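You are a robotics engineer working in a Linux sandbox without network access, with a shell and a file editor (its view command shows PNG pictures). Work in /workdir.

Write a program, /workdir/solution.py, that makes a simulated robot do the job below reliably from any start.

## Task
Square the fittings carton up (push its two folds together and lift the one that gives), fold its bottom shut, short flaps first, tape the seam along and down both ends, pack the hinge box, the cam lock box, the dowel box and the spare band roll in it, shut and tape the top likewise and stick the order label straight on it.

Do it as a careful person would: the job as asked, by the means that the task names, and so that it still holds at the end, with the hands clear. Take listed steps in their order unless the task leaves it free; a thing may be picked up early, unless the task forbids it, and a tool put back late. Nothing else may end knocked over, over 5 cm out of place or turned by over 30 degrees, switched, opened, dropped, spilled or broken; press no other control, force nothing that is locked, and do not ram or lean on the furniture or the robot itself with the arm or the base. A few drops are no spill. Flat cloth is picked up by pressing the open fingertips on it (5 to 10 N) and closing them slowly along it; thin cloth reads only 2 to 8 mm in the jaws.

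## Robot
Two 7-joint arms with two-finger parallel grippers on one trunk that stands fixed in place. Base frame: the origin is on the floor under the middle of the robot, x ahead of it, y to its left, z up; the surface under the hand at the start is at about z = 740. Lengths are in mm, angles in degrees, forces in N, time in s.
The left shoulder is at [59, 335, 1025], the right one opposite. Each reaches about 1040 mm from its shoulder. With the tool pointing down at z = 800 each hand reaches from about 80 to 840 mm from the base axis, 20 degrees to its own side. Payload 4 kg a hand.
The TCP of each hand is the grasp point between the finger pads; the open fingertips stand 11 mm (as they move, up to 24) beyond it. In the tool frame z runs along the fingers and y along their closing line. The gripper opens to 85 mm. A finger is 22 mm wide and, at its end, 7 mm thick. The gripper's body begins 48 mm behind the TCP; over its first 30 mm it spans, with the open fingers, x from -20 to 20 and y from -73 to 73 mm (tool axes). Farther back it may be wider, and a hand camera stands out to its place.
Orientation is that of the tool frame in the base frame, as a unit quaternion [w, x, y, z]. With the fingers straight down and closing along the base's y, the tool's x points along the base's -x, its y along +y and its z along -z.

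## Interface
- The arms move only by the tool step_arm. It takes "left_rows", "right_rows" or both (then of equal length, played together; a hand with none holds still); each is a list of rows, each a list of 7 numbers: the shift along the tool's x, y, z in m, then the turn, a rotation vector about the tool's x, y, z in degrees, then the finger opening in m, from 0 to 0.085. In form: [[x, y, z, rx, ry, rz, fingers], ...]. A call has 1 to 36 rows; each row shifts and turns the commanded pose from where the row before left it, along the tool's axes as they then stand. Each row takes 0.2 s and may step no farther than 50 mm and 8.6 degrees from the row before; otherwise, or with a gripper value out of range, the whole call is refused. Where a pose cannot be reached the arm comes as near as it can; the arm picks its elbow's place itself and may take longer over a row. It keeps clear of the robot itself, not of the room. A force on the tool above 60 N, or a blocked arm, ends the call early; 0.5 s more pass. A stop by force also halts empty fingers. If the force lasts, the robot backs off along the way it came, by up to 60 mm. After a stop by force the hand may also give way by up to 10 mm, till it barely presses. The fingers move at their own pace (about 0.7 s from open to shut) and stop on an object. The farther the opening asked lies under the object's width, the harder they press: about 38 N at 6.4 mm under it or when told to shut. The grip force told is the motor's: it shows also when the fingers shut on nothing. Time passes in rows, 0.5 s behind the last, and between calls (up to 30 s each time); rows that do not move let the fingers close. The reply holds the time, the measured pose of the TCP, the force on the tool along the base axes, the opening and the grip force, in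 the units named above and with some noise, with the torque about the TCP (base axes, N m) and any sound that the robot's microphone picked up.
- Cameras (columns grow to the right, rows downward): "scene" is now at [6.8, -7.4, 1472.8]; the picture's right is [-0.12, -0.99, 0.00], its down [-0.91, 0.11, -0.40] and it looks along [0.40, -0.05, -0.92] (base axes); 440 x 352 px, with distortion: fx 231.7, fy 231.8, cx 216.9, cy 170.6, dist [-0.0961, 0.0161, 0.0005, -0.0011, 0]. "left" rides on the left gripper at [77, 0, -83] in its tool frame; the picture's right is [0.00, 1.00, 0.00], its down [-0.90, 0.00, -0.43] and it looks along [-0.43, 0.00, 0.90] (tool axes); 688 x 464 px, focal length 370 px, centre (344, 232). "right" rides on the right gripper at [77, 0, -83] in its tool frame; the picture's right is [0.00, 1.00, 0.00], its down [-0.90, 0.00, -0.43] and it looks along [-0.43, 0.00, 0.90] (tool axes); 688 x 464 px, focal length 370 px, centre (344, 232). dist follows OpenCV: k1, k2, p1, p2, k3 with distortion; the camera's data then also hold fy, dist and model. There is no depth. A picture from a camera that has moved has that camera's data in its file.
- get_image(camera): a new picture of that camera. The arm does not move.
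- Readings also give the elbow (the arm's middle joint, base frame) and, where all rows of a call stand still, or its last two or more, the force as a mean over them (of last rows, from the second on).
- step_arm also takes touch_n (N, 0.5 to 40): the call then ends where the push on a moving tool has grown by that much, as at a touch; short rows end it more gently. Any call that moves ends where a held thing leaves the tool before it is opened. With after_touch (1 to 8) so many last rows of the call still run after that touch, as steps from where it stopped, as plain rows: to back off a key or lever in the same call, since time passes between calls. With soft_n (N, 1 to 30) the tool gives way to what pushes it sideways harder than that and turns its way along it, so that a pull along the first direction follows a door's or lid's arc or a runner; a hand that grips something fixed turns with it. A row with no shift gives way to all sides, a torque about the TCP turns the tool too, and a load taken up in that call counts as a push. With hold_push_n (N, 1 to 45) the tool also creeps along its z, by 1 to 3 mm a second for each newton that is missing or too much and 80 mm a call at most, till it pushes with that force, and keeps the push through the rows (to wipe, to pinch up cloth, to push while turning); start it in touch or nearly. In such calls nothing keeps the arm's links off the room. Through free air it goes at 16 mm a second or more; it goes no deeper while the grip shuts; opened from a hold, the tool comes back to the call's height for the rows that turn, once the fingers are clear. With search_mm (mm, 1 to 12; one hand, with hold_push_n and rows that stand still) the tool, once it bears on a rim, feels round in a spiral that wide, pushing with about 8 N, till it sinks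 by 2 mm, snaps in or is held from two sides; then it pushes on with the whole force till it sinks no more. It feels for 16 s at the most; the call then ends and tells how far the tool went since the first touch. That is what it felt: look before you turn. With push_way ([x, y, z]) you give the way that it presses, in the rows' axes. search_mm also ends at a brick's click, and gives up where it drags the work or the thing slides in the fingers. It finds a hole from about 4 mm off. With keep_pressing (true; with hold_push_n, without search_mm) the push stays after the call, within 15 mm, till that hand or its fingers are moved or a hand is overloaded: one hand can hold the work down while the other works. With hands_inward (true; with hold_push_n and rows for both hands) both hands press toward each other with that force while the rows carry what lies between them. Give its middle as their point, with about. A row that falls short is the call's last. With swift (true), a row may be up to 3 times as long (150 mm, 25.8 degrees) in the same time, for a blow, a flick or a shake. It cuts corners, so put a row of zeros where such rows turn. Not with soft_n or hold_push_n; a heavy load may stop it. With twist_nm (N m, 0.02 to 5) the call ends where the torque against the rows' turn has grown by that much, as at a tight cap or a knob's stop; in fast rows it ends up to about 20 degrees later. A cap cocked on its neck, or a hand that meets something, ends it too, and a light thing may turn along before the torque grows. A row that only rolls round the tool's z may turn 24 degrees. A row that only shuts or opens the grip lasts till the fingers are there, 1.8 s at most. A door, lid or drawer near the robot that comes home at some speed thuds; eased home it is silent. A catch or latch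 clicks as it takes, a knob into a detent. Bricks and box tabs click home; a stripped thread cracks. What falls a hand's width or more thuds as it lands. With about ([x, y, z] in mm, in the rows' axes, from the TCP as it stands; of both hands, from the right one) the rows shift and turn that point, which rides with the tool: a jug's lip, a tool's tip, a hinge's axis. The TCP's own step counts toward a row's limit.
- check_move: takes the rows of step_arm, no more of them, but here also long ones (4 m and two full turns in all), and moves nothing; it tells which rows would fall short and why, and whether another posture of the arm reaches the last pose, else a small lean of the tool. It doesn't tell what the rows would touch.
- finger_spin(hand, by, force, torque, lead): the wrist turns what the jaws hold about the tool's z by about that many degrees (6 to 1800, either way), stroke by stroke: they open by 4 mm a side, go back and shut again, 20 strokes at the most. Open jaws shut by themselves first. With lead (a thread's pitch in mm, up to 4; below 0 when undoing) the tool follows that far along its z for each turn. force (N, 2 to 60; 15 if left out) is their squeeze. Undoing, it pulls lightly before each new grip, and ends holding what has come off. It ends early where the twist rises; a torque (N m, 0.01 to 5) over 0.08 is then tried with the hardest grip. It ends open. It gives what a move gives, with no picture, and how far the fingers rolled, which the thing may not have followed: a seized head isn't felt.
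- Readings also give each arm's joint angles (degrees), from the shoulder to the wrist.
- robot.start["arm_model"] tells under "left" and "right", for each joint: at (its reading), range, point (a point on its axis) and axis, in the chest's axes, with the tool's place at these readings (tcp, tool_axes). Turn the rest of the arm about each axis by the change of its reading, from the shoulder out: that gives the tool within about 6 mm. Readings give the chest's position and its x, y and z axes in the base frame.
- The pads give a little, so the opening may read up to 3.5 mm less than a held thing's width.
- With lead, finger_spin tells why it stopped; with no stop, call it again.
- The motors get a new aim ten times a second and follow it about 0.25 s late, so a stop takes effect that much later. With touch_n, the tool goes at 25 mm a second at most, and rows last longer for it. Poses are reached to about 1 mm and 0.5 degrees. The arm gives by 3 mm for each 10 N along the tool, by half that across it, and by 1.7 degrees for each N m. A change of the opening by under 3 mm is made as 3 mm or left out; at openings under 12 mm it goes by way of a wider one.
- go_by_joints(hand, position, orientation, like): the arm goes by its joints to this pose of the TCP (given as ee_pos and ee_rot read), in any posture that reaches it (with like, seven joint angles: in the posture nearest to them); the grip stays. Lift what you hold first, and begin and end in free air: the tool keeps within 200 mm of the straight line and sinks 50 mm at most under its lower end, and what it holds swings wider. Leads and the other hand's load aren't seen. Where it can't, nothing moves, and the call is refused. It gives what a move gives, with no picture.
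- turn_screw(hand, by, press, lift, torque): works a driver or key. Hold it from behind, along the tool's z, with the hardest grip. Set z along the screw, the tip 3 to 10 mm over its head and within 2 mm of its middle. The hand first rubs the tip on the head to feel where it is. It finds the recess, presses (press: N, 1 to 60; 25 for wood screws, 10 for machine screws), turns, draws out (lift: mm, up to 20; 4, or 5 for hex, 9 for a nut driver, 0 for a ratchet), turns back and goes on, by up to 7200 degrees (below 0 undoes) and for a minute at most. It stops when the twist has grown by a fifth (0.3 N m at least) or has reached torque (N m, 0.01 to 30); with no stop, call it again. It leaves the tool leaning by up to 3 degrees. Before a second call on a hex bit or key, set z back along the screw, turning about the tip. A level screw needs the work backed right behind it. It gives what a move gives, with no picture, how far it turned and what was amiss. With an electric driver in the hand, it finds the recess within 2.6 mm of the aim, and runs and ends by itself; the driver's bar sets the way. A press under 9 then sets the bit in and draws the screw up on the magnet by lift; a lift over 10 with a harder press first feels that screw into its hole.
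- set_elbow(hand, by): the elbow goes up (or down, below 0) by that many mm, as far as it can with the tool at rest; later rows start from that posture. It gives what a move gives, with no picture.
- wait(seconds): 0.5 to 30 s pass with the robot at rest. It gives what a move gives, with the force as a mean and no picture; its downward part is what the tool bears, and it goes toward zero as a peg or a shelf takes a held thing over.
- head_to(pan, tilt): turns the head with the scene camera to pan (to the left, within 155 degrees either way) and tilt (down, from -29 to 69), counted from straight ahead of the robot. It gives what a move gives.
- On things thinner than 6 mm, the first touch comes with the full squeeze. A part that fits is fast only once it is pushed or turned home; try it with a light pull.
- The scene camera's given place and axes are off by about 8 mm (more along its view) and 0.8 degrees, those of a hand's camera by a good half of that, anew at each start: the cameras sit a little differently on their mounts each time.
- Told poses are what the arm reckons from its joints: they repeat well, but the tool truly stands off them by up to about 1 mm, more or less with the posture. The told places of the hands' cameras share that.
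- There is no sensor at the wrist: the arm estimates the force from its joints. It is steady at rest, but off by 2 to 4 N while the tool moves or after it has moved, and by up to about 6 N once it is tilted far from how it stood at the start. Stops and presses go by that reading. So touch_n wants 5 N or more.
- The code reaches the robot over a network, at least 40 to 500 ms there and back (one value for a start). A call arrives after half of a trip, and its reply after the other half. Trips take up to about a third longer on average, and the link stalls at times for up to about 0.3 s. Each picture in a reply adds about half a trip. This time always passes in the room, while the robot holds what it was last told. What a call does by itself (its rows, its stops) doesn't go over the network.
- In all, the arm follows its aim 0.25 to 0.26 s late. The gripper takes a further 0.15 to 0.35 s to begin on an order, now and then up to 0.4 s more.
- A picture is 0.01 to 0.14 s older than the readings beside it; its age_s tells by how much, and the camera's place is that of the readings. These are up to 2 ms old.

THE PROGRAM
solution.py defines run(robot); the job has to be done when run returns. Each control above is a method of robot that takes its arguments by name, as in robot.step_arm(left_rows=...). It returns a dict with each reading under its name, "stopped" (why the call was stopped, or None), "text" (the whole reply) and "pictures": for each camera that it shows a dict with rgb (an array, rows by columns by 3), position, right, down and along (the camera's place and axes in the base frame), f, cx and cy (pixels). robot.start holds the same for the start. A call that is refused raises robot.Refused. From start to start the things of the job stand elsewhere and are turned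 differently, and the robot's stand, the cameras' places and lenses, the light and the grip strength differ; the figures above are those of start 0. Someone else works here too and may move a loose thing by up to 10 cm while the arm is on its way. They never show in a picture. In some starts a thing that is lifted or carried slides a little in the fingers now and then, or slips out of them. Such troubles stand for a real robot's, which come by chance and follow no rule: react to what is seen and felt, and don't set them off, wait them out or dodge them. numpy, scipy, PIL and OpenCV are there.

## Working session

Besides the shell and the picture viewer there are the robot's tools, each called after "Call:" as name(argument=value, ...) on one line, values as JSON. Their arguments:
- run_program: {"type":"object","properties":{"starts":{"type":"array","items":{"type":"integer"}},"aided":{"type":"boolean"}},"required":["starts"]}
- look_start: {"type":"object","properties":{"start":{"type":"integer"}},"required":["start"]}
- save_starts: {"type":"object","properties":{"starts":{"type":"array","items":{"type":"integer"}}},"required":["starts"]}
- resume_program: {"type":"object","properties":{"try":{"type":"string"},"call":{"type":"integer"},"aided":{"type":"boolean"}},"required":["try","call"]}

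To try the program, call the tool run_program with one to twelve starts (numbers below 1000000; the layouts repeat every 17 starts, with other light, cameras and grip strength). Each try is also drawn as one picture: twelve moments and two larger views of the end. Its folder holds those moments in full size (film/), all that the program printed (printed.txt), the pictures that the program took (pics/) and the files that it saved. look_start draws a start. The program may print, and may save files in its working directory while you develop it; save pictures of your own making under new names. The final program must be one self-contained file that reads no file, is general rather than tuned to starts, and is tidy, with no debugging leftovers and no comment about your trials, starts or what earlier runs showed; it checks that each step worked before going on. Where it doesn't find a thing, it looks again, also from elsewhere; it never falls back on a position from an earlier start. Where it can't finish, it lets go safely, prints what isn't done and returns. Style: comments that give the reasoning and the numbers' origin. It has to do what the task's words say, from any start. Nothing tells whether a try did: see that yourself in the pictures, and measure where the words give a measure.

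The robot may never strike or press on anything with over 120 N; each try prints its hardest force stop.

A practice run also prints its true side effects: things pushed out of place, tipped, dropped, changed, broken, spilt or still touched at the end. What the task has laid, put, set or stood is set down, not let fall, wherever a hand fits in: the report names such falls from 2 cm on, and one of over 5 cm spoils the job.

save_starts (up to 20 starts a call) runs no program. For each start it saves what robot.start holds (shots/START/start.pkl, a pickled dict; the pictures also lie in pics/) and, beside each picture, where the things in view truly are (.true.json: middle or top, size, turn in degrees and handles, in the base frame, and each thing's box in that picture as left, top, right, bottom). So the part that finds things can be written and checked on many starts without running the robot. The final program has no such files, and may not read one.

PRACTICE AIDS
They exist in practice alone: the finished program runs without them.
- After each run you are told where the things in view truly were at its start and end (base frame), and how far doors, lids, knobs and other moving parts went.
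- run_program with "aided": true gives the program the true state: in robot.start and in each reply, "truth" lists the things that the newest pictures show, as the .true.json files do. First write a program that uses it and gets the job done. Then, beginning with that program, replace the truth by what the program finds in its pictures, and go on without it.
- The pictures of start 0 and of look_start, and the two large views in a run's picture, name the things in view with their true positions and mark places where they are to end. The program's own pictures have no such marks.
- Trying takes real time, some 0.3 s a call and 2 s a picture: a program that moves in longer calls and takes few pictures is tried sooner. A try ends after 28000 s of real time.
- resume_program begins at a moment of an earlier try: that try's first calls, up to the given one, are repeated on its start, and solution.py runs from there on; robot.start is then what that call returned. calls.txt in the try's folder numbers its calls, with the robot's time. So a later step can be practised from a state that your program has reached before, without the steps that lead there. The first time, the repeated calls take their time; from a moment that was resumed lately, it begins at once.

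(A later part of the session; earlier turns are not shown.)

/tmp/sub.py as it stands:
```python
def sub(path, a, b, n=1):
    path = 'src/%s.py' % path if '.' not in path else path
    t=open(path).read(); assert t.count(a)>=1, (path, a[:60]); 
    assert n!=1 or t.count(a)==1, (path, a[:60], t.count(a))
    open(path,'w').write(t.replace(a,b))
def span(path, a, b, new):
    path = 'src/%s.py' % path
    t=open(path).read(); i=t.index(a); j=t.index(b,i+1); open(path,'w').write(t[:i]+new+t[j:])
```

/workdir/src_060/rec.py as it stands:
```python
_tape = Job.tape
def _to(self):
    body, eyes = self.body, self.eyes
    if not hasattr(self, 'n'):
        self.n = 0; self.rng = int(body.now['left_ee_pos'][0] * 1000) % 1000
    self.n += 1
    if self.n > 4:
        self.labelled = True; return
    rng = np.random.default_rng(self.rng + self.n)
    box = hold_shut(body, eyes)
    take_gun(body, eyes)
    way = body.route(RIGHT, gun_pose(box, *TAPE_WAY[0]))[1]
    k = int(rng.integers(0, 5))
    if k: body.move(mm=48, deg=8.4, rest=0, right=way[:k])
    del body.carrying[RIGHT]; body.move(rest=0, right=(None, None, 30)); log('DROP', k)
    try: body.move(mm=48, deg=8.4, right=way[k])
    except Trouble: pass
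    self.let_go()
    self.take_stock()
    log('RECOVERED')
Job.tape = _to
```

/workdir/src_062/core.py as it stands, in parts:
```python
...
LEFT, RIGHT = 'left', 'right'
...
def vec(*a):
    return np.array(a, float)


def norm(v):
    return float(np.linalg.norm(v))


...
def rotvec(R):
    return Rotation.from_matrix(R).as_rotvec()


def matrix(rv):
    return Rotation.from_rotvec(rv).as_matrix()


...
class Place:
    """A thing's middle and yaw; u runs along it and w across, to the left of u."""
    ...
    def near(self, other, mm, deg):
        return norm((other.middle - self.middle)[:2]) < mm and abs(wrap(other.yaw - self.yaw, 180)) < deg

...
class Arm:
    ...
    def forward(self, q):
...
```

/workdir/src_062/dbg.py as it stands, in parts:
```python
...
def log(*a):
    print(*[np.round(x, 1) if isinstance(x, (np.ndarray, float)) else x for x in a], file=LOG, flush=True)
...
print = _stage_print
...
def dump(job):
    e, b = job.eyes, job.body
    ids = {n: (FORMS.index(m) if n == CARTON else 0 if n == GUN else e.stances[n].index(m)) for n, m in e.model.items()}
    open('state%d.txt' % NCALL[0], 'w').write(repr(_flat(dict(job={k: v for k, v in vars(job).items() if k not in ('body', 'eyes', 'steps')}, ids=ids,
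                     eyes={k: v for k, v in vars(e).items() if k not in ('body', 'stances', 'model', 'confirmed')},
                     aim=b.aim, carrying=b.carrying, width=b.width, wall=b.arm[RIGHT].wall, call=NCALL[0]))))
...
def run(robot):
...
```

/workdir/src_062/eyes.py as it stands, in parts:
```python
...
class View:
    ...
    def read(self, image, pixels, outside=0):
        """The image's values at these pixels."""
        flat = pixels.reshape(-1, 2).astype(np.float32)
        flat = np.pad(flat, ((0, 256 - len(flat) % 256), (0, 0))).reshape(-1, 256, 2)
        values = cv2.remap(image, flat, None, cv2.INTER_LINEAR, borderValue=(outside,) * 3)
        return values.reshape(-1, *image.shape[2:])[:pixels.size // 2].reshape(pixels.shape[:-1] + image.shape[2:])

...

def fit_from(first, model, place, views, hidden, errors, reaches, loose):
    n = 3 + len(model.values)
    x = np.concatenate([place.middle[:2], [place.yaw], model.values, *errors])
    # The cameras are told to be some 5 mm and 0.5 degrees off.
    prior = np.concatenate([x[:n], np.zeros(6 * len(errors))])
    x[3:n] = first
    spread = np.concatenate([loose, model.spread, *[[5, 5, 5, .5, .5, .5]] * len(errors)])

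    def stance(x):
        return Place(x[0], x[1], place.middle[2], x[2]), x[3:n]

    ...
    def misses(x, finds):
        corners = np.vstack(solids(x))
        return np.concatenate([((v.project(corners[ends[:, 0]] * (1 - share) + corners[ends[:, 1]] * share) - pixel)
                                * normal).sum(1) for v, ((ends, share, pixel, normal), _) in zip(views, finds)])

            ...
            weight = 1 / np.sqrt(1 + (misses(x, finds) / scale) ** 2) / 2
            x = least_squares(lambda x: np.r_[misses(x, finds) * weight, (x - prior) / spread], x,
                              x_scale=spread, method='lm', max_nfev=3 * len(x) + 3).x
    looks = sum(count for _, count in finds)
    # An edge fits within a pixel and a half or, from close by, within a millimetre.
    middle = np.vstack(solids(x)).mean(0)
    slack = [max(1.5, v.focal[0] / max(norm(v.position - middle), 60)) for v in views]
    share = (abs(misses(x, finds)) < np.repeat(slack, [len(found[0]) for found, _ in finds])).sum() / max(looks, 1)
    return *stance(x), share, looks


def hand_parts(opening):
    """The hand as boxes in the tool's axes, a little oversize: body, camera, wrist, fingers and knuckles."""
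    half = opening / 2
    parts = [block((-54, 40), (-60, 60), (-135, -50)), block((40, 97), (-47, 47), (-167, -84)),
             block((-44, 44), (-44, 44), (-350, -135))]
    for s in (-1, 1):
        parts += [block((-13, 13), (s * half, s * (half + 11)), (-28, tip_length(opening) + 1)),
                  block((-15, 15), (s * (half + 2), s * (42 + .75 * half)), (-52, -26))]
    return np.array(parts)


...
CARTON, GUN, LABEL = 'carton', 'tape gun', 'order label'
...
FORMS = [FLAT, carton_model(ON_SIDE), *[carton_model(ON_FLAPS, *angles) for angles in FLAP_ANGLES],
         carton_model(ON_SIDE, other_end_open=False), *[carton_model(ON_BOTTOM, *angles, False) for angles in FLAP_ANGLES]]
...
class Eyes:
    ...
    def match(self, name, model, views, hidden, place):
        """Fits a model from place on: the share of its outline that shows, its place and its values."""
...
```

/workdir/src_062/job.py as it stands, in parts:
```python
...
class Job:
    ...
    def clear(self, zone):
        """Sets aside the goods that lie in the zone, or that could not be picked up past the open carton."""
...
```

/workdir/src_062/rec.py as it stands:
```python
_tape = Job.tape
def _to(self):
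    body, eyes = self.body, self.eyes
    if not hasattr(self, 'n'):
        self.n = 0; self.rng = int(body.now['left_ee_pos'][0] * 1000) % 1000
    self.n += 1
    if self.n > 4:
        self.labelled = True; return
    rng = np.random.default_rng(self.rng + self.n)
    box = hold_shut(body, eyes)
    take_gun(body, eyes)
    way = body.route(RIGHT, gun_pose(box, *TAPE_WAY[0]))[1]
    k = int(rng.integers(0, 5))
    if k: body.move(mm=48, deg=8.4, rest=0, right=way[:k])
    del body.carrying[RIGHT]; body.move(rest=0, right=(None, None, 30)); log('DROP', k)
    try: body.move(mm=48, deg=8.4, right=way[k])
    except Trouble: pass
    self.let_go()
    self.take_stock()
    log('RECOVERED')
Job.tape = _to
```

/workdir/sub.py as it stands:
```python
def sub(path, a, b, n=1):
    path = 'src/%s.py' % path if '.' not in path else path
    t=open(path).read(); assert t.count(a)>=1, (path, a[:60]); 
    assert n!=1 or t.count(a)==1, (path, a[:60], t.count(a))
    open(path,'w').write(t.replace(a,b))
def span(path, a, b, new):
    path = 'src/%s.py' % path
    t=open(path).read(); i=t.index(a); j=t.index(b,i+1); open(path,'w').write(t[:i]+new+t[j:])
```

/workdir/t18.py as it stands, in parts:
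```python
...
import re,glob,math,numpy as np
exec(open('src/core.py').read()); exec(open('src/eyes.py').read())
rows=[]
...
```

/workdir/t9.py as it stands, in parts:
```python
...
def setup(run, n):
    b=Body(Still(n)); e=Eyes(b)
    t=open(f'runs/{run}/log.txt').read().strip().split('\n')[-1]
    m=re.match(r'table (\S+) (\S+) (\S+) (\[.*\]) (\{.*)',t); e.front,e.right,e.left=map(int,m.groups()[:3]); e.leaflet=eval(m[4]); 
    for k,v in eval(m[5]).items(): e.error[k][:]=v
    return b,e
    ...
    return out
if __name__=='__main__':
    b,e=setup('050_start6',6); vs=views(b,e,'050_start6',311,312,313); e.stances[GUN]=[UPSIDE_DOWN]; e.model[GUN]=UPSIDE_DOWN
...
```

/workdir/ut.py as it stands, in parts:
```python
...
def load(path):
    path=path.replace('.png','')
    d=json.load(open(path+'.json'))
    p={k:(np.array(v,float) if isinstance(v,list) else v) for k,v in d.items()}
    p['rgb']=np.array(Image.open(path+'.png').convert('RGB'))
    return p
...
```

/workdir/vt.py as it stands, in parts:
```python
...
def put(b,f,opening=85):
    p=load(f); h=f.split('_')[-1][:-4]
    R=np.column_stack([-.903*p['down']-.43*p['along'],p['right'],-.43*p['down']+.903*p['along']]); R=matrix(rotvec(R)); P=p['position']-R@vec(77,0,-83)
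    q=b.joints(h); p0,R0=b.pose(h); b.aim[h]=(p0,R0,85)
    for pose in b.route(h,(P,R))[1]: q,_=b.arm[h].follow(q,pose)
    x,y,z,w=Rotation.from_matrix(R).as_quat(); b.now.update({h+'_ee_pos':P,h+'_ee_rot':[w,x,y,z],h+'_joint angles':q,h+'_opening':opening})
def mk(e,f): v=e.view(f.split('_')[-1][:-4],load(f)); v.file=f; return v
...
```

```bash
cd /workdir && cat vt.py; ls runs/062_start82/pics | sort -n | sed -n '200,206p'; cat runs/062_start82/pics/101_*.json | head -c 700; echo; grep -n "get_image" runs/062_start82/calls.txt | head -3; grep -c get_image runs/062_start82/calls.txt; ls runs/062_start82/pics/*.png | wc -l; sed -n 432,433p runs/062_start82/calls.txt | cut -c1-200; grep "^432 " runs/062_start82/log.txt
```

```text
import os; os.environ['OMP_NUM_THREADS']='1'; os.environ['OPENBLAS_NUM_THREADS']='1'
import glob,json,time,sys,pickle,re
from ut import load,save
exec(''.join(open('/workdir/src/%s.py'%f).read() for f in ('core','eyes')))
class Still:
    class Refused(Exception): pass
    def __init__(s,n): s.start=pickle.load(open(f'/workdir/shots/{n%17}/start.pkl','rb'))
def put(b,f,opening=85):
    p=load(f); h=f.split('_')[-1][:-4]
    R=np.column_stack([-.903*p['down']-.43*p['along'],p['right'],-.43*p['down']+.903*p['along']]); R=matrix(rotvec(R)); P=p['position']-R@vec(77,0,-83)
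    q=b.joints(h); p0,R0=b.pose(h); b.aim[h]=(p0,R0,85)
    for pose in b.route(h,(P,R))[1]: q,_=b.arm[h].follow(q,pose)
    x,y,z,w=Rotation.from_matrix(R).as_quat(); b.now.update({h+'_ee_pos':P,h+'_ee_rot':[w,x,y,z],h+'_joint angles':q,h+'_opening':opening})
def mk(e,f): v=e.view(f.split('_')[-1][:-4],load(f)); v.file=f; return v
def show(v,solids,colour=None,s=1,reach=3,hidden=None):
    hidden=v.hidden if hidden is None else hidden
    im=cv2.resize(np.uint8(np.clip(v.rgb*140,0,255)),None,fx=s,fy=s,interpolation=cv2.INTER_CUBIC)
    im[cv2.resize(hidden,im.shape[1::-1])>0]//=2
    for q in solids: cv2.polylines(im,[cv2.convexHull(np.int32(((v.project(q)+.5)*s-.5)*8))],True,(0,255,255),1,cv2.LINE_AA,3)
    if colour:
        for p in v.edges(solids,colour,reach,hidden)[0][2]: cv2.circle(im,tuple(np.int32(((p+.5)*s-.5)*8)),8,(255,0,255),-1,cv2.LINE_AA,3)
    return im
def true_place(T,n):
    t=T[{GUN:'red tape gun'}.get(n,n)]; p=Place(*t['centre'],t['yaw'])
    if n==CARTON: return Place(*p.at(75),p.yaw)
    if n==GUN: return Place(*p.at(-42,-18.4),p.yaw)
    return p.but(yaw=p.yaw+90) if n==LABEL else p
380_scene.png
394_left.json
394_left.png
396_left.json
396_left.png
403_right.json
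403_right.png

8:8 20.1 s get_image
10:10 24.8 s get_image
11:11 24.9 s get_image
158
161
432 1006.4 s step_arm
433 1006.5 s get_image
432 hold_shut:1417  l[555 149 978] e[0 1 0] F[0 1 1] g57/0 r[572 -35 1056] e[-0 0 0] F[0 2 -2] g85/0 | 657,192,790 y-20 t90 W 91 . 88 B 89 . 90 90 T 88 88 52 52  # t1006 [-20 48 -79 88 55 74 138] [7 37 -39 61 16 77 -150]cat: 'runs/062_start82/pics/101_*.json': No such file or directory
```

```bash
cd /workdir && cat src/core.py
```

```text
"""Squares up, folds, tapes, packs and labels the fittings carton with two arms.

Each thing is known as a few convex solids of one colour. Their outlines are fitted to the pictures before every
step, since things may be moved. The carton goes through a fixed row of forms, so the same fit checks that the
last step worked and, after a mishap, tells where to go on. Lengths are in mm, angles in degrees, forces in N.
"""
import math
import re
from contextlib import suppress
from itertools import product

import cv2
import numpy as np
from scipy.optimize import least_squares
from scipy.spatial import KDTree
from scipy.spatial.distance import cdist
from scipy.spatial.transform import Rotation

LEFT, RIGHT = 'left', 'right'
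HANDS = (LEFT, RIGHT)
SIDE = {LEFT: 1, RIGHT: -1}
X, Y, Z = np.eye(3)
TABLE = 740.0


class Trouble(Exception):
    """A step did not work out."""


class Slipped(Trouble):
    """What a hand carried has left its fingers."""


class FellShort(Trouble):
    """A hand did not get where it was sent."""


class Refusal(Trouble):
    """The robot would not make a move."""


def expect(good, what):
    if not good:
        raise Trouble(what)


# ---------------------------------------------------------------- geometry

def vec(*a):
    return np.array(a, float)


def norm(v):
    return float(np.linalg.norm(v))


def unit(v):
    return np.asarray(v, float) / norm(v)


def sin(a):
    return math.sin(math.radians(a))


def cos(a):
    return math.cos(math.radians(a))


def wrap(a, period=360):
    return (a + period / 2) % period - period / 2


def heading(yaw):
    return vec(cos(yaw), sin(yaw), 0)


def yaw_of(v):
    return math.degrees(math.atan2(v[1], v[0]))


def turned(axis, angle):
    return Rotation.from_rotvec(unit(axis) * math.radians(angle)).as_matrix()


def rotvec(R):
    return Rotation.from_matrix(R).as_rotvec()


def matrix(rv):
    return Rotation.from_rotvec(rv).as_matrix()


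def skew(vectors):
    """The matrices of the cross products with these vectors."""
    return np.tensordot(vectors, [[[0, 0, 0], [0, 0, -1], [0, 1, 0]], [[0, 0, 1], [0, 0, 0], [-1, 0, 0]],
                                  [[0, -1, 0], [1, 0, 0], [0, 0, 0]]], 1)


def frame(z, x):
    """Tool axes with the fingers along z and the camera on the side of x."""
    z = unit(z)
    x = unit(x - z * (z @ x))
    return np.column_stack([x, np.cross(z, x), z])


def leaning(way, angle):
    """Direction of fingers that point down and, by angle, toward way."""
    return -Z * cos(angle) + way * sin(angle)


def tip_length(opening):
    """How far the fingertips stand beyond the TCP; they swing on an arc."""
    return float(np.interp(opening, [0, 20, 40, 60, 85], [23, 23.5, 21.8, 18, 10.3]))


def by_tip(point, R, opening=0):
    """The pose that has the middle between the fingertips at point."""
    return point - R[:, 2] * tip_length(opening), R, opening


def shifted(pose, by):
    return (pose[0] + by,) + tuple(pose[1:])


def despite(slide, pose):
    """The pose that brings a thing which has slid in the fingers to where it would be at pose."""
    R = pose[1] @ turned(Y, -slide[2])
    return (pose[0] - R @ (slide[0], 0, slide[1]), R) + tuple(pose[2:])


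class Place:
    """A thing's middle and yaw; u runs along it and w across, to the left of u."""

    def __init__(self, x, y, z, yaw):
        self.middle, self.yaw = vec(x, y, z), yaw
        self.u, self.w = heading(yaw), heading(yaw + 90)

    def at(self, u=0, w=0, z=0):
        return self.middle + u * self.u + w * self.w + z * Z

    def put(self, points):
        """From the thing's own axes into the robot's."""
        return self.middle + points @ np.array([self.u, self.w, Z])

    def near(self, other, mm, deg):
        return norm((other.middle - self.middle)[:2]) < mm and abs(wrap(other.yaw - self.yaw, 180)) < deg

    def but(self, z=None, yaw=None):
        return Place(*self.middle[:2], self.middle[2] if z is None else z, self.yaw if yaw is None else yaw)

    def toward(self, other, f):
        return Place(*self.middle + f * (other.middle - self.middle), self.yaw + f * (other.yaw - self.yaw))

    def facing(self, yaw):
        """The same place of a symmetric thing, with u as near to yaw as can be."""
        return self.but(yaw=yaw + wrap(self.yaw - yaw, 180))


# ---------------------------------------------------------------- the arms

UPPER_ARM, FOREARM, WRIST = 421.0, 315.0, 308.0     # by the arm model; the last is from the wrist's bend to the TCP
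END_MARGIN = vec(20, 15, 20, 6, 20, 12, 20)         # degrees that each joint should stay off its ends
NEAR, FAR = 250, 730    # wrist to shoulder, with the elbow at the ends of its range


class Arm:
    """Kinematics from the robot's own arm model, to choose poses that it can follow."""

    def __init__(self, model, chest):
        self.q0 = vec(*model['at'])
        self.limit, self.middle = np.max(model['range'], 1), np.mean(model['range'], 1)
        self.points = np.array(model['point']) + chest
        self.axes = np.array([unit(a) for a in model['axis']])
        self.cross = skew(self.axes)
        self.tcp = vec(*model['tcp']) + chest
        self.tool = matrix(rotvec(np.array(model['tool_axes']).T))
        self.shoulder = self.points[1]
        self.wall = -700        # y of the wall on the right

    def forward(self, q):
        R, t, points, axes = np.eye(3), np.zeros(3), [], []
        for p, a, K, d in zip(self.points, self.axes, self.cross, np.radians(q - self.q0)):
            points.append(R @ p + t)
            axes.append(R @ a)
            R = R @ (np.eye(3) + math.sin(d) * K + (1 - math.cos(d)) * K @ K)
            t = points[-1] - R @ p
        return R @ self.tcp + t, R @ self.tool, np.array(points), np.array(axes)

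    def _jacobian(self, q):
        p, R, points, axes = self.forward(q)
        return p, R, np.vstack([np.einsum('ijk,ik->ji', skew(axes), p - points) / 300, axes.T])

    def follow(self, q, pose):
        """The joints at pose and the miss in mm, if the arm goes there from q by the least joint motion, as it does."""
        for _ in range(12):
            p, R, J = self._jacobian(q)
            miss = np.r_[(pose[0] - p) / 300, rotvec(pose[1] @ R.T)]
            if norm(miss) < .005:
                break
            dq = J.T @ np.linalg.solve(J @ J.T + 1e-4 * np.eye(6), miss * min(1, .25 / norm(miss)))
            q = np.clip(q + np.degrees(dq), -self.limit + 2 * self.middle, self.limit)
        return q, 300 * norm(miss)

    def swivel(self, q):
        """How far the elbow is swung outward from straight up, about the line from shoulder to wrist."""
        points = self.forward(q)[2]
        line = unit(points[5] - points[1])
        up = unit(Z - line * line[2])
        elbow = points[3] - points[1]
        return math.degrees(math.atan2(elbow @ np.cross(up, line) * np.sign(self.shoulder[1]), elbow @ up))

    def postures(self, pose, bend=1):
        """Joint angles for a pose with the elbow swung out by various angles, and the wrist bent that way (1 or -1).

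        They are worked out for an arm without its small offsets, which stands straight up at zero, and then refined."""
        out = pose[0] - WRIST * pose[1][:, 2] - self.shoulder
        line, d = unit(out), np.clip(norm(out), NEAR, FAR)
        up = unit(Z - line * line[2])
        along = (d * d + UPPER_ARM ** 2 - FOREARM ** 2) / (2 * d)
        _, upright, _, axes = self.forward(np.zeros(7))
        for swivel in (0, 15, 28, 40, 52, 65, 80):
            aside = cos(swivel) * up + sin(swivel) * np.cross(up, line) * np.sign(self.shoulder[1])
            elbow = along * line + math.sqrt(UPPER_ARM ** 2 - along ** 2) * aside
            upper, fore = frame(elbow, line), frame(d * line - elbow, -elbow)
            a, b, c = Rotation.from_matrix(fore.T @ pose[1] @ upright.T).as_euler('ZYZ', True)
            q = vec(*Rotation.from_matrix(upper).as_euler('ZYZ', True), math.degrees(math.acos(upper[:, 2] @ fore[:, 2])),
                    a + 90 - 90 * bend, bend * b, c + 90 - 90 * bend)
            q, miss = self.follow(wrap(q) * np.sign(axes.sum(1)), pose)
            if miss < 2 and (abs(q - self.middle) < self.limit - self.middle - 3).all():
                yield q

    def strain(self, q, poses):
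        """How badly the arm follows the poses from q: misses, joints near their ends, the elbow near the wall
        or the table, inward or far out, the upper arm so upright that the shoulder may go over, and the forearm turned over."""
        worst = 0
        for pose in poses:
            q, miss = self.follow(q, pose)
            ends = np.maximum(0, abs(q - self.middle) - (self.limit - self.middle - END_MARGIN))
            swivel, joints = self.swivel(q), self.forward(q)[2]
            wall = max(0, self.wall + 90 - joints[:, 1].min(), TABLE + 190 - joints[3, 2])
            worst = max(worst, max(0, miss - 2) + (ends ** 2).sum() / 15 + (wall / 8) ** 2
                        + (max(0, 10 - swivel) / 8) ** 2 + (max(0, swivel - 50) / 20) ** 2
                        + (np.clip(16 - q[1], 0, 22) / 3.5) ** 2 + (max(0, abs(q[4]) - 105) / 12) ** 2)
        return worst

    def room(self, *poses):
        """The least margin of the poses in mm: to the wrist's reach, and at 4 mm a degree to the end of its bend."""
        margins = []
        for p, R, *_ in poses:
            out = p - WRIST * R[:, 2] - self.shoulder
            d = np.clip(norm(out), NEAR, FAR)
            elbow = math.acos((FOREARM ** 2 + d * d - UPPER_ARM ** 2) / (2 * FOREARM * d))
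            bend = math.degrees(math.acos(unit(out) @ R[:, 2]) - .8 * elbow)
            margins += [FAR - norm(out), norm(out) - NEAR - 20, 4 * (self.limit[5] - bend)]
        return min(margins)

    def within_reach(self, pose):
        """The pose, shifted toward or away from the shoulder as far as it needs."""
        out = unit(pose[0] - WRIST * pose[1][:, 2] - self.shoulder)
        tries = [shifted(pose, d * out) for d in (0, -15, 15, -30, 30, -50, 50, -75, 75, -100, 100, -130)]
        return max(tries, key=lambda t: min(self.room(t), 15))


class Body:
    """The robot, moved by absolute poses (position, axes, opening); None leaves a part as it is."""

    def __init__(self, robot):
        self.robot, self.now = robot, dict(robot.start)
        chest = vec(*self.now['chest position'])
        self.arm = {h: Arm(self.now['arm_model'][h], chest) for h in HANDS}
        self.aim = {h: (*self.pose(h), self.opening(h)) for h in HANDS}
        self.carrying, self.width = {}, {}      # by hand: the name of the thing, and the opening on it
        self.grasp, self.heard = None, ''       # how the gun is held; the sounds of late

    def call(self, name, **arguments):
        try:
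            reply = getattr(self.robot, name)(**arguments)
        except self.robot.Refused as refusal:
            raise Refusal(f'the robot refused {name}: {refusal}')
        self.now.update(reply)
        self.heard += ' '.join(re.findall('heard:(.*)', reply['text']))
        stop = reply.get('stopped') or ''
        if stop:    # any stop sets the aims of both hands to where they are
            self.aim = {h: (*self.pose(h), self.aim[h][2]) for h in HANDS}
        for h in self.carrying:
            if ('left the tool' in stop and h + ' hand' in stop or self.now[h + '_grip_force'] < 4
                    or self.opening(h) < self.width[h] / 2 - 1):
                raise Slipped(f'the {self.carrying.pop(h)} slipped out of the fingers')
        return reply

    def hold(self, hand, name):
        self.carrying[hand], self.width[hand] = name, self.opening(hand)

    def pose(self, hand):
        w, x, y, z = self.now[hand + '_ee_rot']
        return vec(*self.now[hand + '_ee_pos']), Rotation.from_quat([x, y, z, w]).as_matrix()

    def opening(self, hand):
        return self.now[hand + '_opening']

    def joints(self, hand):
        return vec(*self.now[hand + '_joint angles'])

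    def lag(self, hand):
        """How far the tool is held off its aim: about 0.7 mm per newton, and less noisy than the force."""
        return self.pose(hand)[0] - self.aim[hand][0]

    def wait(self, seconds):
        self.call('wait', seconds=seconds)

    def _rows(self, ways, mm, deg):
        """Cuts ways of equal length into steps of at most mm and deg."""
        rows, last = [], dict(self.aim)
        for goals in zip(*ways.values()):
            legs, n = {}, 1
            for h, goal in zip(ways, goals):
                new = tuple(a if b is None else b for a, b in zip(last[h], (*goal, None, None)))
                shift, turn = new[0] - last[h][0], rotvec(last[h][1].T @ new[1])
                n = max(n, math.ceil(max(norm(shift) / mm, math.degrees(norm(turn)) / deg) - 1e-6))
                legs[h], last[h] = (last[h], shift, turn, new[2]), new
            rows += [{h: (old[0] + shift * k / n, old[1] @ matrix(turn * k / n), opening)
                      for h, (old, shift, turn, opening) in legs.items()} for k in range(1, n + 1)]
        return rows

    def move(self, mm=40, deg=7, rest=1, touch=None, **ways):
        """Moves the named hands together through a pose or a list of poses each.

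        Returns whether it ended at a touch."""
        ways = {h: way if isinstance(way, list) else [way] for h, way in ways.items()}
        rows = self._rows(ways, mm, deg)
        rows += rows[-1:] * rest
        stops = 0
        while rows:
            before, batch = dict(self.aim), {h + '_rows': [] for h in rows[0]}
            for row in rows[:36]:
                for h, (p, R, opening) in row.items():
                    p0, R0, _ = self.aim[h]
                    step = [*R0.T @ (p - p0) / 1000, *np.degrees(rotvec(R0.T @ R)), min(opening, 85) / 1000]
                    batch[h + '_rows'].append([float(v) for v in step])
                    self.aim[h] = row[h]
            stop = self.call('step_arm', **batch, **({'touch_n': touch} if touch else {}))['stopped']
            if not stop:
                rows = rows[36:]
                continue
            if touch and 'as much as was asked' in stop:
                return True
            expect('left the tool' in stop and stops < 4, stop)
            # Two fingertips that only rested on card count as a grip too: go on from there.
            stops += 1
            done = re.search(r'row (\d+)', stop)
            rows = [{**before, **row} for row in rows[min(int(done[1]) if done else len(rows), len(rows), 36) - 1:]]
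            rows = self._rows({h: [rows[0][h]] for h in HANDS}, mm, deg) + rows[1:]
        short = [h for h in ways if norm(self.lag(h)) > 24]
        for h in short:
            self.aim[h] = (*self.pose(h), self.aim[h][2])
        if short:
            raise FellShort(f'the {short[0]} hand did not get where it was sent')
        return False

    def feel(self, **ways):
        """Moves slowly where nothing should be, and stops at a push of 12 N, well over the reading's drift."""
        expect(not self.move(mm=5, deg=3, touch=12, **ways), 'something is in the way')

    def shift(self, mm=40, rest=1, **shifts):
        self.move(mm=mm, rest=rest, **{h: (self.aim[h][0] + by,) for h, by in shifts.items()})

    def grip(self, hand, opening):
        self.move(rest=3, **{hand: (None, None, opening)})

    def route(self, hand, goal):
        """The strain and the poses of a way to goal through free air, rolling the way round that suits the wrist."""
        arm, (p0, R0, _) = self.arm[hand], self.aim[hand]
        axis = np.cross(R0[:, 2], goal[1][:, 2])
        tilt = axis / (norm(axis) + 1e-9) * math.atan2(norm(axis), R0[:, 2] @ goal[1][:, 2])
        roll = yaw_of(((matrix(tilt) @ R0).T @ goal[1])[:, 0])
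        routes = []
        for r in (roll, roll - math.copysign(360, roll)):
            way = [arm.within_reach((p0 + f * (goal[0] - p0), matrix(f * tilt) @ R0 @ turned(Z, f * r), *goal[2:]))
                   for f in np.arange(1, 8) / 8] + [goal]
            routes.append((arm.strain(self.joints(hand), way) + abs(r) / 100, way))
            if routes[0][0] < 4:
                break
        return min(routes, key=lambda route: route[0])

    def by_joints(self, hand, pose, like):
        """Where that is refused, the arm has to find a posture as it goes."""
        try:
            self.call('go_by_joints', hand=hand, position=pose[0].tolist(), like=like.tolist(),
                      orientation=np.roll(Rotation.from_matrix(pose[1]).as_quat(), 1).tolist())
            self.aim[hand] = (*pose[:2], self.aim[hand][2])
        except Refusal:
            pass

    def settle(self, hand, poses):
        """In free air: takes the posture from which the arm follows these poses best, if that gains anything."""
        arm, q, here = self.arm[hand], self.joints(hand), self.aim[hand]
        now = arm.strain(q, poses)
        if now < 2:
            return
        options = [(arm.strain(other, poses) + norm(other - q) / 100, other, here)
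                   for bend in (1, -1) for other in arm.postures(here, bend)
                   if abs(other - q).max() < 100 or norm(arm.forward((q + other) / 2)[0] - here[0]) < 70]
        # Turning the wrist over swings the tool wide, so that is done high over the table and away from the other hand.
        raised = [arm.within_reach(shifted(here, f * max(0, 1150 - here[0][2]) * Z)) for f in (1, .5)]
        high = next((pose for pose in raised if arm.strain(q, [(p, here[1]) for p in np.linspace(here[0], pose[0], 6)])
                     < arm.strain(q, [here]) + 15), here)
        alone = all(norm(high[0] - self.aim[h][0]) > 220 for h in HANDS if h != hand)
        if alone and hand not in self.carrying and min([now] + [option[0] for option in options]) > 8:
            options += [(arm.strain(other, [here] + poses) + 5, other, high)
                        for bend in (1, -1) for other in arm.postures(high, bend)]
        strain, best, pose = min(options, key=lambda option: option[0], default=(now, q, here))
        if strain < now - 1:
            if pose is not here:
                self.move(**{hand: pose})
            self.by_joints(hand, pose, best)
            if pose is not here:
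                self.move(rest=2, **{hand: here})

    def fly(self, **goals):
        """Takes each hand through free air to a pose, or to the first of a list, ready for the rest of it."""
        goals = {h: goal if isinstance(goal, list) else [goal] for h, goal in goals.items()}
        ways = {}
        for h, poses in goals.items():
            strain, ways[h] = self.route(h, poses[0])
            if strain > 9:
                self.settle(h, ways[h] + poses[1:])
        try:
            self.move(mm=48, deg=8.4, rest=2, **ways)
        except FellShort:
            # A joint has come to its end. High over the table, an empty hand may go on by its joints.
            for h, (goal, *_) in goals.items():
                postures = list(self.arm[h].postures(goal))
                if postures and h not in self.carrying and min(goal[0][2], self.aim[h][0][2]) > TABLE + 200:
                    self.by_joints(h, goal, min(postures, key=lambda q: self.arm[h].strain(q, [goal])))
            self.move(rest=2, **{h: poses[0] for h, poses in goals.items()})
        for h, poses in goals.items():
            self.settle(h, poses)
            self.aim[h] = (*self.pose(h), self.aim[h][2])       # relative rows add up small errors
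```

```bash
cd /workdir && cat > t19.py <<'EOF'
from t9 import *
import vt
from multiprocessing import Pool
src=open('src/eyes.py').read(); s=src[src.index('def fit_from'):src.index('def hand_parts')]
s=s.replace("    return *stance(x), share, looks","    ALT.append([(abs(misses(x, finds)) < np.repeat([max(1.5, k*v.focal[0] / max(norm(v.position - middle), 60)) for v in views], [len(found[0]) for found, _ in finds])).sum() / max(looks, 1) for k in (1,1.5,2,3)])\n    return *stance(x), share, looks")
vt.ALT=[]; exec(s,vars(vt))
def cases(run):
    n=int(run.split('start')[1]); b,e=setup(run,n); calls=[l.split()[-1] for l in open(f'runs/{run}/calls.txt')]
    pics={int(f.split('/')[-1][:3]):f for f in glob.glob(f'runs/{run}/pics/*.png')}
    for cam in ('scene','left','right'):
        f=next(pics[k] for k in sorted(pics) if k>0 and cam in pics[k])
        if cam!='scene': put(b,f)
        mk(e,f)
    last=0
    for l in open(f'runs/{run}/log.txt'):
        if l[0].isdigit() and '#' in l:
            last=int(l.split()[0]); hs=re.findall(r' ([lr])\[[^]]*\] e\S+ \S+ \S+ F\S+ \S+ \S+ g(-?\d+)',l); qs=re.findall(r'\[([^]]*)\]',l.split('#')[1])
            for (h,g),q in zip(hs,qs):
                h=LEFT if h=='l' else RIGHT; q=vec(*map(float,q.split())); P,R=b.arm[h].forward(q)[:2]; x,y,z,w=Rotation.from_matrix(R).as_quat()
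                b.now.update({h+'_ee_pos':P,h+'_ee_rot':[w,x,y,z],h+'_joint angles':q,h+'_opening':float(g)})
        m=re.match(r'\s+see carton (\S+) (l\+r\+s) sh \[[^[]* \[([^]]*)\] y(\S+) form (\d+)',l)
        if m and all(last+k in pics for k in (1,2,3)):
            vs=[]
            for k in (1,2):
                f=pics[last+k]; p=load(f); h=f.split('_')[-1][:-4]
                R=np.column_stack([-.903*p['down']-.43*p['along'],p['right'],-.43*p['down']+.903*p['along']]); R=matrix(rotvec(R)); x,y,z,w=Rotation.from_matrix(R).as_quat()
                b.now.update({h+'_ee_pos':p['position']-R@vec(77,0,-83),h+'_ee_rot':[w,x,y,z]})
            vs=[mk(e,pics[last+k]) for k in (1,2,3)]
            yield e,vs,Place(*map(float,m[3].split()),float(m[4])),int(m[5]),float(m[1]),last
def one(run):
    out=[]; seen=set()
    for e,vs,p,k,sh,call in cases(run):
        if k in seen and sh>.6: continue
        seen.add(k)
        for j in (k,k-1,k+1):
            if 0<=j<len(FORMS):
                vt.ALT.clear(); s,_,M,val=e.match(CARTON,FORMS[j],vs,[v.hidden for v in vs],p); a=np.array(max(vt.ALT)); out.append((run,call,k,j,sh,a*s/max(a[0],1e-6)))
    return out
if __name__=='__main__':
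    runs=[d[5:] for d in sorted(glob.glob('runs/062_start*')+glob.glob('runs/059_start4*'))]
    R=sum(Pool(2).map(one,runs),[]); pickle.dump(R,open('/tmp/t19.pkl','wb'))
    np.set_printoptions(precision=2,suppress=True,linewidth=170)
    for k in range(11):
        print(k,'true min',np.min([r[5] for r in R if r[2]==r[3]==k] or [[0]],0),*[x for j in (k-1,k+1) if 0<=j<11 for x in (' as',j,'max',np.max([r[5] for r in R if r[2]==k and r[3]==j] or [[0]],0))])
EOF
timeout 570 python3 t19.py
```

```text
0 true min [0]  as 1 max [0]
1 true min [0.07 0.07 0.07 0.07]  as 0 max [0.95 0.95 0.95 0.97]  as 2 max [0.07 0.08 0.08 0.08]
2 true min [0]  as 1 max [0]  as 3 max [0]
3 true min [0.04 0.04 0.05 0.07]  as 2 max [0.22 0.22 0.23 0.25]  as 4 max [0.21 0.21 0.23 0.24]
4 true min [0]  as 3 max [0]  as 5 max [0]
5 true min [0.1  0.11 0.12 0.14]  as 4 max [0.27 0.28 0.29 0.31]  as 6 max [0.12 0.12 0.13 0.17]
6 true min [0]  as 5 max [0]  as 7 max [0]
7 true min [0]  as 6 max [0]  as 8 max [0]
8 true min [0.04 0.04 0.05 0.05]  as 7 max [0.1 0.1 0.1 0.1]  as 9 max [0.07 0.09 0.1  0.11]
9 true min [0. 0. 0. 0.]  as 8 max [0.61 0.62 0.71 0.81]  as 10 max [0.3  0.34 0.38 0.45]
10 true min [0]  as 9 max [0]
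```

```bash
cd /workdir && ls runs/062_start82/pics | grep png | sort -n | tr '\n' ' ' | sed 's/.png//g' | cut -c1-420; echo; grep get_image runs/062_start82/calls.txt | cut -d' ' -f1 | tr '\n' ' ' | cut -c1-150; echo;  ls runs/062_start82/pics | grep png | sort -n | tail -2
```

```text
000_left 000_right 000_scene 010_scene 012_left 013_right 016_left 017_right 020_left 021_right 022_scene 025_left 026_right 027_scene 029_left 031_right 032_scene 035_left 036_right 037_scene 039_right 043_left 046_left 063_left 065_left 080_left 081_right 082_scene 084_left 085_right 086_scene 094_left 095_right 096_scene 098_left 099_right 100_scene 120_left 121_right 122_scene 126_scene 135_left 136_right 137_sce

8 10 11 13 14 16 17 18 20 21 22 24 25 26 28 29 30 32 35 37 50 52 64 65 66 68 69 70 77 78 79 81 82 83 99 100 101 104 112 113 114 122 123 124 127 135 13

600_scene.png
601_right.png
```

```bash
cd /workdir && python3 - <<'EOF'
from sub import *
sub('t19.py', """    pics={int(f.split('/')[-1][:3]):f for f in glob.glob(f'runs/{run}/pics/*.png')}
""", """    pics=dict(zip([k+1 for k,c in enumerate(calls) if c=='get_image'],sorted(glob.glob(f'runs/{run}/pics/*.png'))[3:]))
""")
EOF
timeout 570 python3 t19.py
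```

```text
0 true min [0.55 0.58 0.63 0.85]  as 1 max [0.31 0.36 0.38 0.38]
1 true min [0.67 0.69 0.75 0.8 ]  as 0 max [0.08 0.08 0.08 0.08]  as 2 max [0.19 0.2  0.22 0.24]
2 true min [0.62 0.62 0.68 0.73]  as 1 max [0.35 0.35 0.36 0.38]  as 3 max [0.79 0.79 0.85 0.91]
3 true min [0.52 0.53 0.57 0.67]  as 2 max [0.78 0.79 0.85 0.9 ]  as 4 max [0.46 0.48 0.5  0.55]
4 true min [0.56 0.59 0.67 0.79]  as 3 max [0.52 0.53 0.55 0.58]  as 5 max [0.72 0.73 0.78 0.85]
5 true min [0.49 0.51 0.6  0.68]  as 4 max [0.65 0.65 0.68 0.72]  as 6 max [0.45 0.45 0.46 0.48]
6 true min [0.6  0.6  0.65 0.75]  as 5 max [0.24 0.24 0.28 0.32]  as 7 max [0.06 0.07 0.07 0.08]
7 true min [0.54 0.54 0.6  0.79]  as 6 max [0.38 0.38 0.38 0.43]  as 8 max [0.7  0.7  0.78 0.9 ]
8 true min [0.55 0.57 0.62 0.73]  as 7 max [0.77 0.79 0.84 0.91]  as 9 max [0.28 0.29 0.34 0.36]
9 true min [0.47 0.5  0.63 0.85]  as 8 max [0.39 0.4  0.42 0.47]  as 10 max [0.66 0.73 0.81 0.87]
10 true min [0.74 0.74 0.74 0.88]  as 9 max [0.85 0.85 0.87 0.89]
```

```bash
cd /workdir && cat > t20.py <<'EOF'
from t19 import *
def one(run):
    out=[]; seen=set(); rng=np.random.default_rng(1)
    for e,vs,p,k,sh,call in cases(run):
        if k in seen: continue
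        seen.add(k)
        for d in (p.u,-p.u,p.w,-p.w):
            q=Place(*p.middle+d*rng.uniform(50,100),p.yaw)
            vt.ALT.clear(); s,f,M,val=e.match(CARTON,FORMS[k],vs,[v.hidden for v in vs],q); a=np.array(max(vt.ALT))
            if not f.near(p,5,3): out.append((run,call,k,norm(f.middle-p.middle),a*s/max(a[0],1e-6)))
    return out
runs=[d[5:] for d in sorted(glob.glob('runs/062_start*'))]
R=sum(Pool(2).map(one,runs),[]); np.set_printoptions(precision=2,suppress=True,linewidth=170)
R.sort(key=lambda r:-r[4][3]); print(len(R))
for r in R[:12]: print(r[0],r[1],r[2],'%.0f'%r[3],r[4])
EOF
timeout 570 python3 t20.py
```

```text
439
062_start84 370 7 6 [0.53 0.53 0.53 0.57]
062_start79 401 9 71 [0.38 0.52 0.54 0.55]
062_start80 453 9 85 [0.33 0.44 0.52 0.54]
062_start75 148 4 33 [0.39 0.44 0.51 0.54]
062_start75 417 9 93 [0.35 0.47 0.53 0.54]
062_start89 126 4 50 [0.37 0.38 0.53 0.54]
062_start77 389 9 98 [0.32 0.46 0.52 0.53]
062_start84 481 9 101 [0.38 0.47 0.52 0.53]
062_start81 32 0 28 [0.52 0.52 0.52 0.53]
062_start89 392 9 73 [0.35 0.37 0.47 0.53]
062_start82 121 3 7 [0.47 0.47 0.49 0.52]
062_start81 413 9 96 [0.38 0.5  0.51 0.52]
```

```bash
cd /workdir && grep -n "stances\|confirmed\|stage()" src/skills.py src/dbg.py fake.py src/rec.py | cut -c1-170; cat fake.py | head -70
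```

```text
src/skills.py:760:    eyes.model[name] = eyes.stances[name][0] if len(eyes.model[name].values) else eyes.model[name]
src/dbg.py:129:    ids = {n: (FORMS.index(m) if n == CARTON else 0 if n == GUN else e.stances[n].index(m)) for n, m in e.model.items()}
src/dbg.py:131:                     eyes={k: v for k, v in vars(e).items() if k not in ('body', 'stances', 'model', 'confirmed')},
src/dbg.py:137:    for n, k in s['ids'].items(): e.model[n] = FORMS[k] if n == CARTON else e.stances[n][k]
src/dbg.py:140:    e.stances[CARTON] = [e.model[CARTON]]; e.confirmed = dict(e.model)
src/dbg.py:148:            log('==', job.stage(), name, 'call', NCALL[0]); dump(job); f()
fake.py:38:        k=s.first.setdefault((s.job.stage(),c[0],k[:7]),'%d.%s:%d %s'%(s.job.stage(),c[0][:9],c[1],k))
fake.py:78:        if os.environ.get('V') and str(s.job.stage()) in os.environ['V'].split(','):
import os,sys,json,pickle,time; os.environ['OMP_NUM_THREADS']='1'; os.environ['OPENBLAS_NUM_THREADS']='1'
SRC=[(f,open('/workdir/src/%s.py'%f).read()) for f in ('core','eyes','skills','job')]
for f,t in SRC: exec(compile(t,f,'exec'))
TAB=json.load(open('/workdir/tables.json'))
_expect=expect
def expect(good,what):
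    if not good and any(k in what for k in ('room','sight')): print('   EXPECT',what)
def world(s):
    th={}
    for c in ['scene','right','left']:
        for t in json.load(open(f'/workdir/shots/{s}/pics/000_{c}.true.json'))['things']: th[t['name']]=t
    if s in (4,9): th['red tape gun']={'centre':{4:[711,-133,769],9:[663,-151,769]}[s],'yaw':{4:-5,9:-9}[s]}
    P=lambda n:Place(*th[n]['centre'],th[n]['yaw'])
    c=P('fittings carton'); g=P('red tape gun'); l=P('order label')
    return {CARTON:Place(*c.at(75),c.yaw),GUN:Place(*g.at(-39,-18.4),g.yaw),LABEL:l.but(yaw=l.yaw+90),**{n:P(n) for n in GOODS}}
def spheres(p,R,g,P,held):
    t=tip_length(g); s=[(x,y*(g/2+3.5),t-4,4) for x in(-7,7) for y in(-1,1)]
    s+=[(x,y*(32+g*.55),-22,7) for x in(-8,8) for y in(-1,1)]+[(x,y*(48+g*.18),-70,10) for x in(-10,10) for y in(-1,1)]
    s+=[(0,0,-115,38),(0,0,-150,42),(0,0,-200,44),(0,0,-255,44),(0,0,-308,48),(80,0,-98,17),(-41,0,-100,14),(68,25,-150,20),(68,-25,-150,20)]
    if held==GUN: s+=[(80+30*cos(a),-27+30*sin(a),6,24) for a in range(0,360,60)]+[(183,32,8,13),(165,5,8,10),(-100,0,8,12),(-50,0,8,12)]
    s=np.array(s); c=p+s[:,:3]@R.T
    fa=np.array([P[5]+(P[3]-P[5])*f for f in(.25,.5,.75,1)])
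    return np.vstack([c,fa]),np.r_[s[:,3],[48]*4]
class Fake:
    class Refused(Exception): pass
    def __init__(s,n):
        s.start=pickle.load(open(f'/workdir/shots/{n}/start.pkl','rb'))
        s.A={h:Arm(s.start['arm_model'][h],vec(*s.start['chest position'])) for h in HANDS}
        s.q={h:vec(*s.start[h+'_joint angles']) for h in HANDS}; s.g={h:85 for h in HANDS}
        s.c={h:s.A[h].forward(s.q[h])[:2] for h in HANDS}; s.bad={}; s.first={}; s.t=0; s.nj=0; s.n=0
        s.start.update(s.rep())
    def where(s):
        fr=sys._getframe(2); chain=[]
        while fr and fr.f_code.co_name!='run': chain.append((fr.f_code.co_name,fr.f_lineno)); fr=fr.f_back
        return chain
    def note(s,k,v,chain):
        c=[x for x in chain if x[0] not in('call','move','shift','grip','fly','feel','step_arm','approach','views_from')][0]
        k=s.first.setdefault((s.job.stage(),c[0],k[:7]),'%d.%s:%d %s'%(s.job.stage(),c[0][:9],c[1],k))
        if abs(v)>abs(s.bad.get(k,0)): s.bad[k]=int(v)
    def rep(s):
        o={'stopped':None,'text':'heard: rip rip rip rip snap'}; s.n+=1
        for h in HANDS:
            p,R=s.c[h]; x,y,z,w=Rotation.from_matrix(R).as_quat()
            o.update({h+'_ee_pos':p,h+'_ee_rot':[w,x,y,z],h+'_joint angles':s.q[h],h+'_opening':s.g[h],h+'_grip_force':20*(h in s.job.body.carrying or any(c[0]=='take_good' for c in s.where())) if hasattr(s,'job') else 0})
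        return o
    def wait(s,seconds): s.t+=seconds; return s.rep()
    def head_to(s,**k): return s.rep()
    def go_by_joints(s,hand,position,orientation,like): s.q[hand]=vec(*like); s.t+=2; s.nj+=1; return s.rep()
    def step_arm(s,touch_n=None,**kw):
        chain=s.where(); names=[c[0] for c in chain]; e=s.job.eyes; held=s.job.body.carrying
        flying='fly' in names or 'feel' in names and 'put_good' not in names and 'drag' not in names and 'fold_long_flaps' not in names
        n=len(next(iter(kw.values()))); s.t+=.2*n+.8
        ob={k:e.points(k) for k in e.place if k not in held.values() and (k!=CARTON or flying)}
        ob['leaf']=np.vstack([np.linspace(a,b,25) for a,b in zip(*[np.linspace(vec(x,y,TABLE),vec(x+95,y,TABLE+265),15) for x,y in e.leaflet])])
        if set(names)&{'take_gun','lay_gun','pick_gun_up','drag_gun'}: ob.pop(GUN,None)
        for k in range(n):
            for h in HANDS:
                if h+'_rows' not in kw: continue
                r=np.array(kw[h+'_rows'][k]); p,R=s.c[h]
                assert norm(r[:3])<=.05 and norm(r[3:6])<=8.6
                s.c[h]=(p+R@r[:3]*1000,R@matrix(np.radians(r[3:6]))); s.g[h]=r[6]*1000
            if k%2 and k<n-1: continue
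            S={}
            for h in HANDS:
                if h+'_rows' in kw:
                    s.q[h],er=s.A[h].follow(s.q[h],s.c[h])
                    if er>8: s.note(h[0]+' miss q'+''.join(str(i+1) for i in np.where(abs(s.q[h]-s.A[h].middle)>s.A[h].limit-s.A[h].middle-1)[0]),er,chain)
                p,R,P,_=s.A[h].forward(s.q[h]); S[h]=c,r=spheres(p,R,s.g[h],P,held.get(h))
                if h+'_rows' not in kw: continue
                if (c[:,2]-r).min()<TABLE-3 and held.get(h)!=GUN: s.note(h[0]+' table',(c[:,2]-r).min()-TABLE,chain)
```

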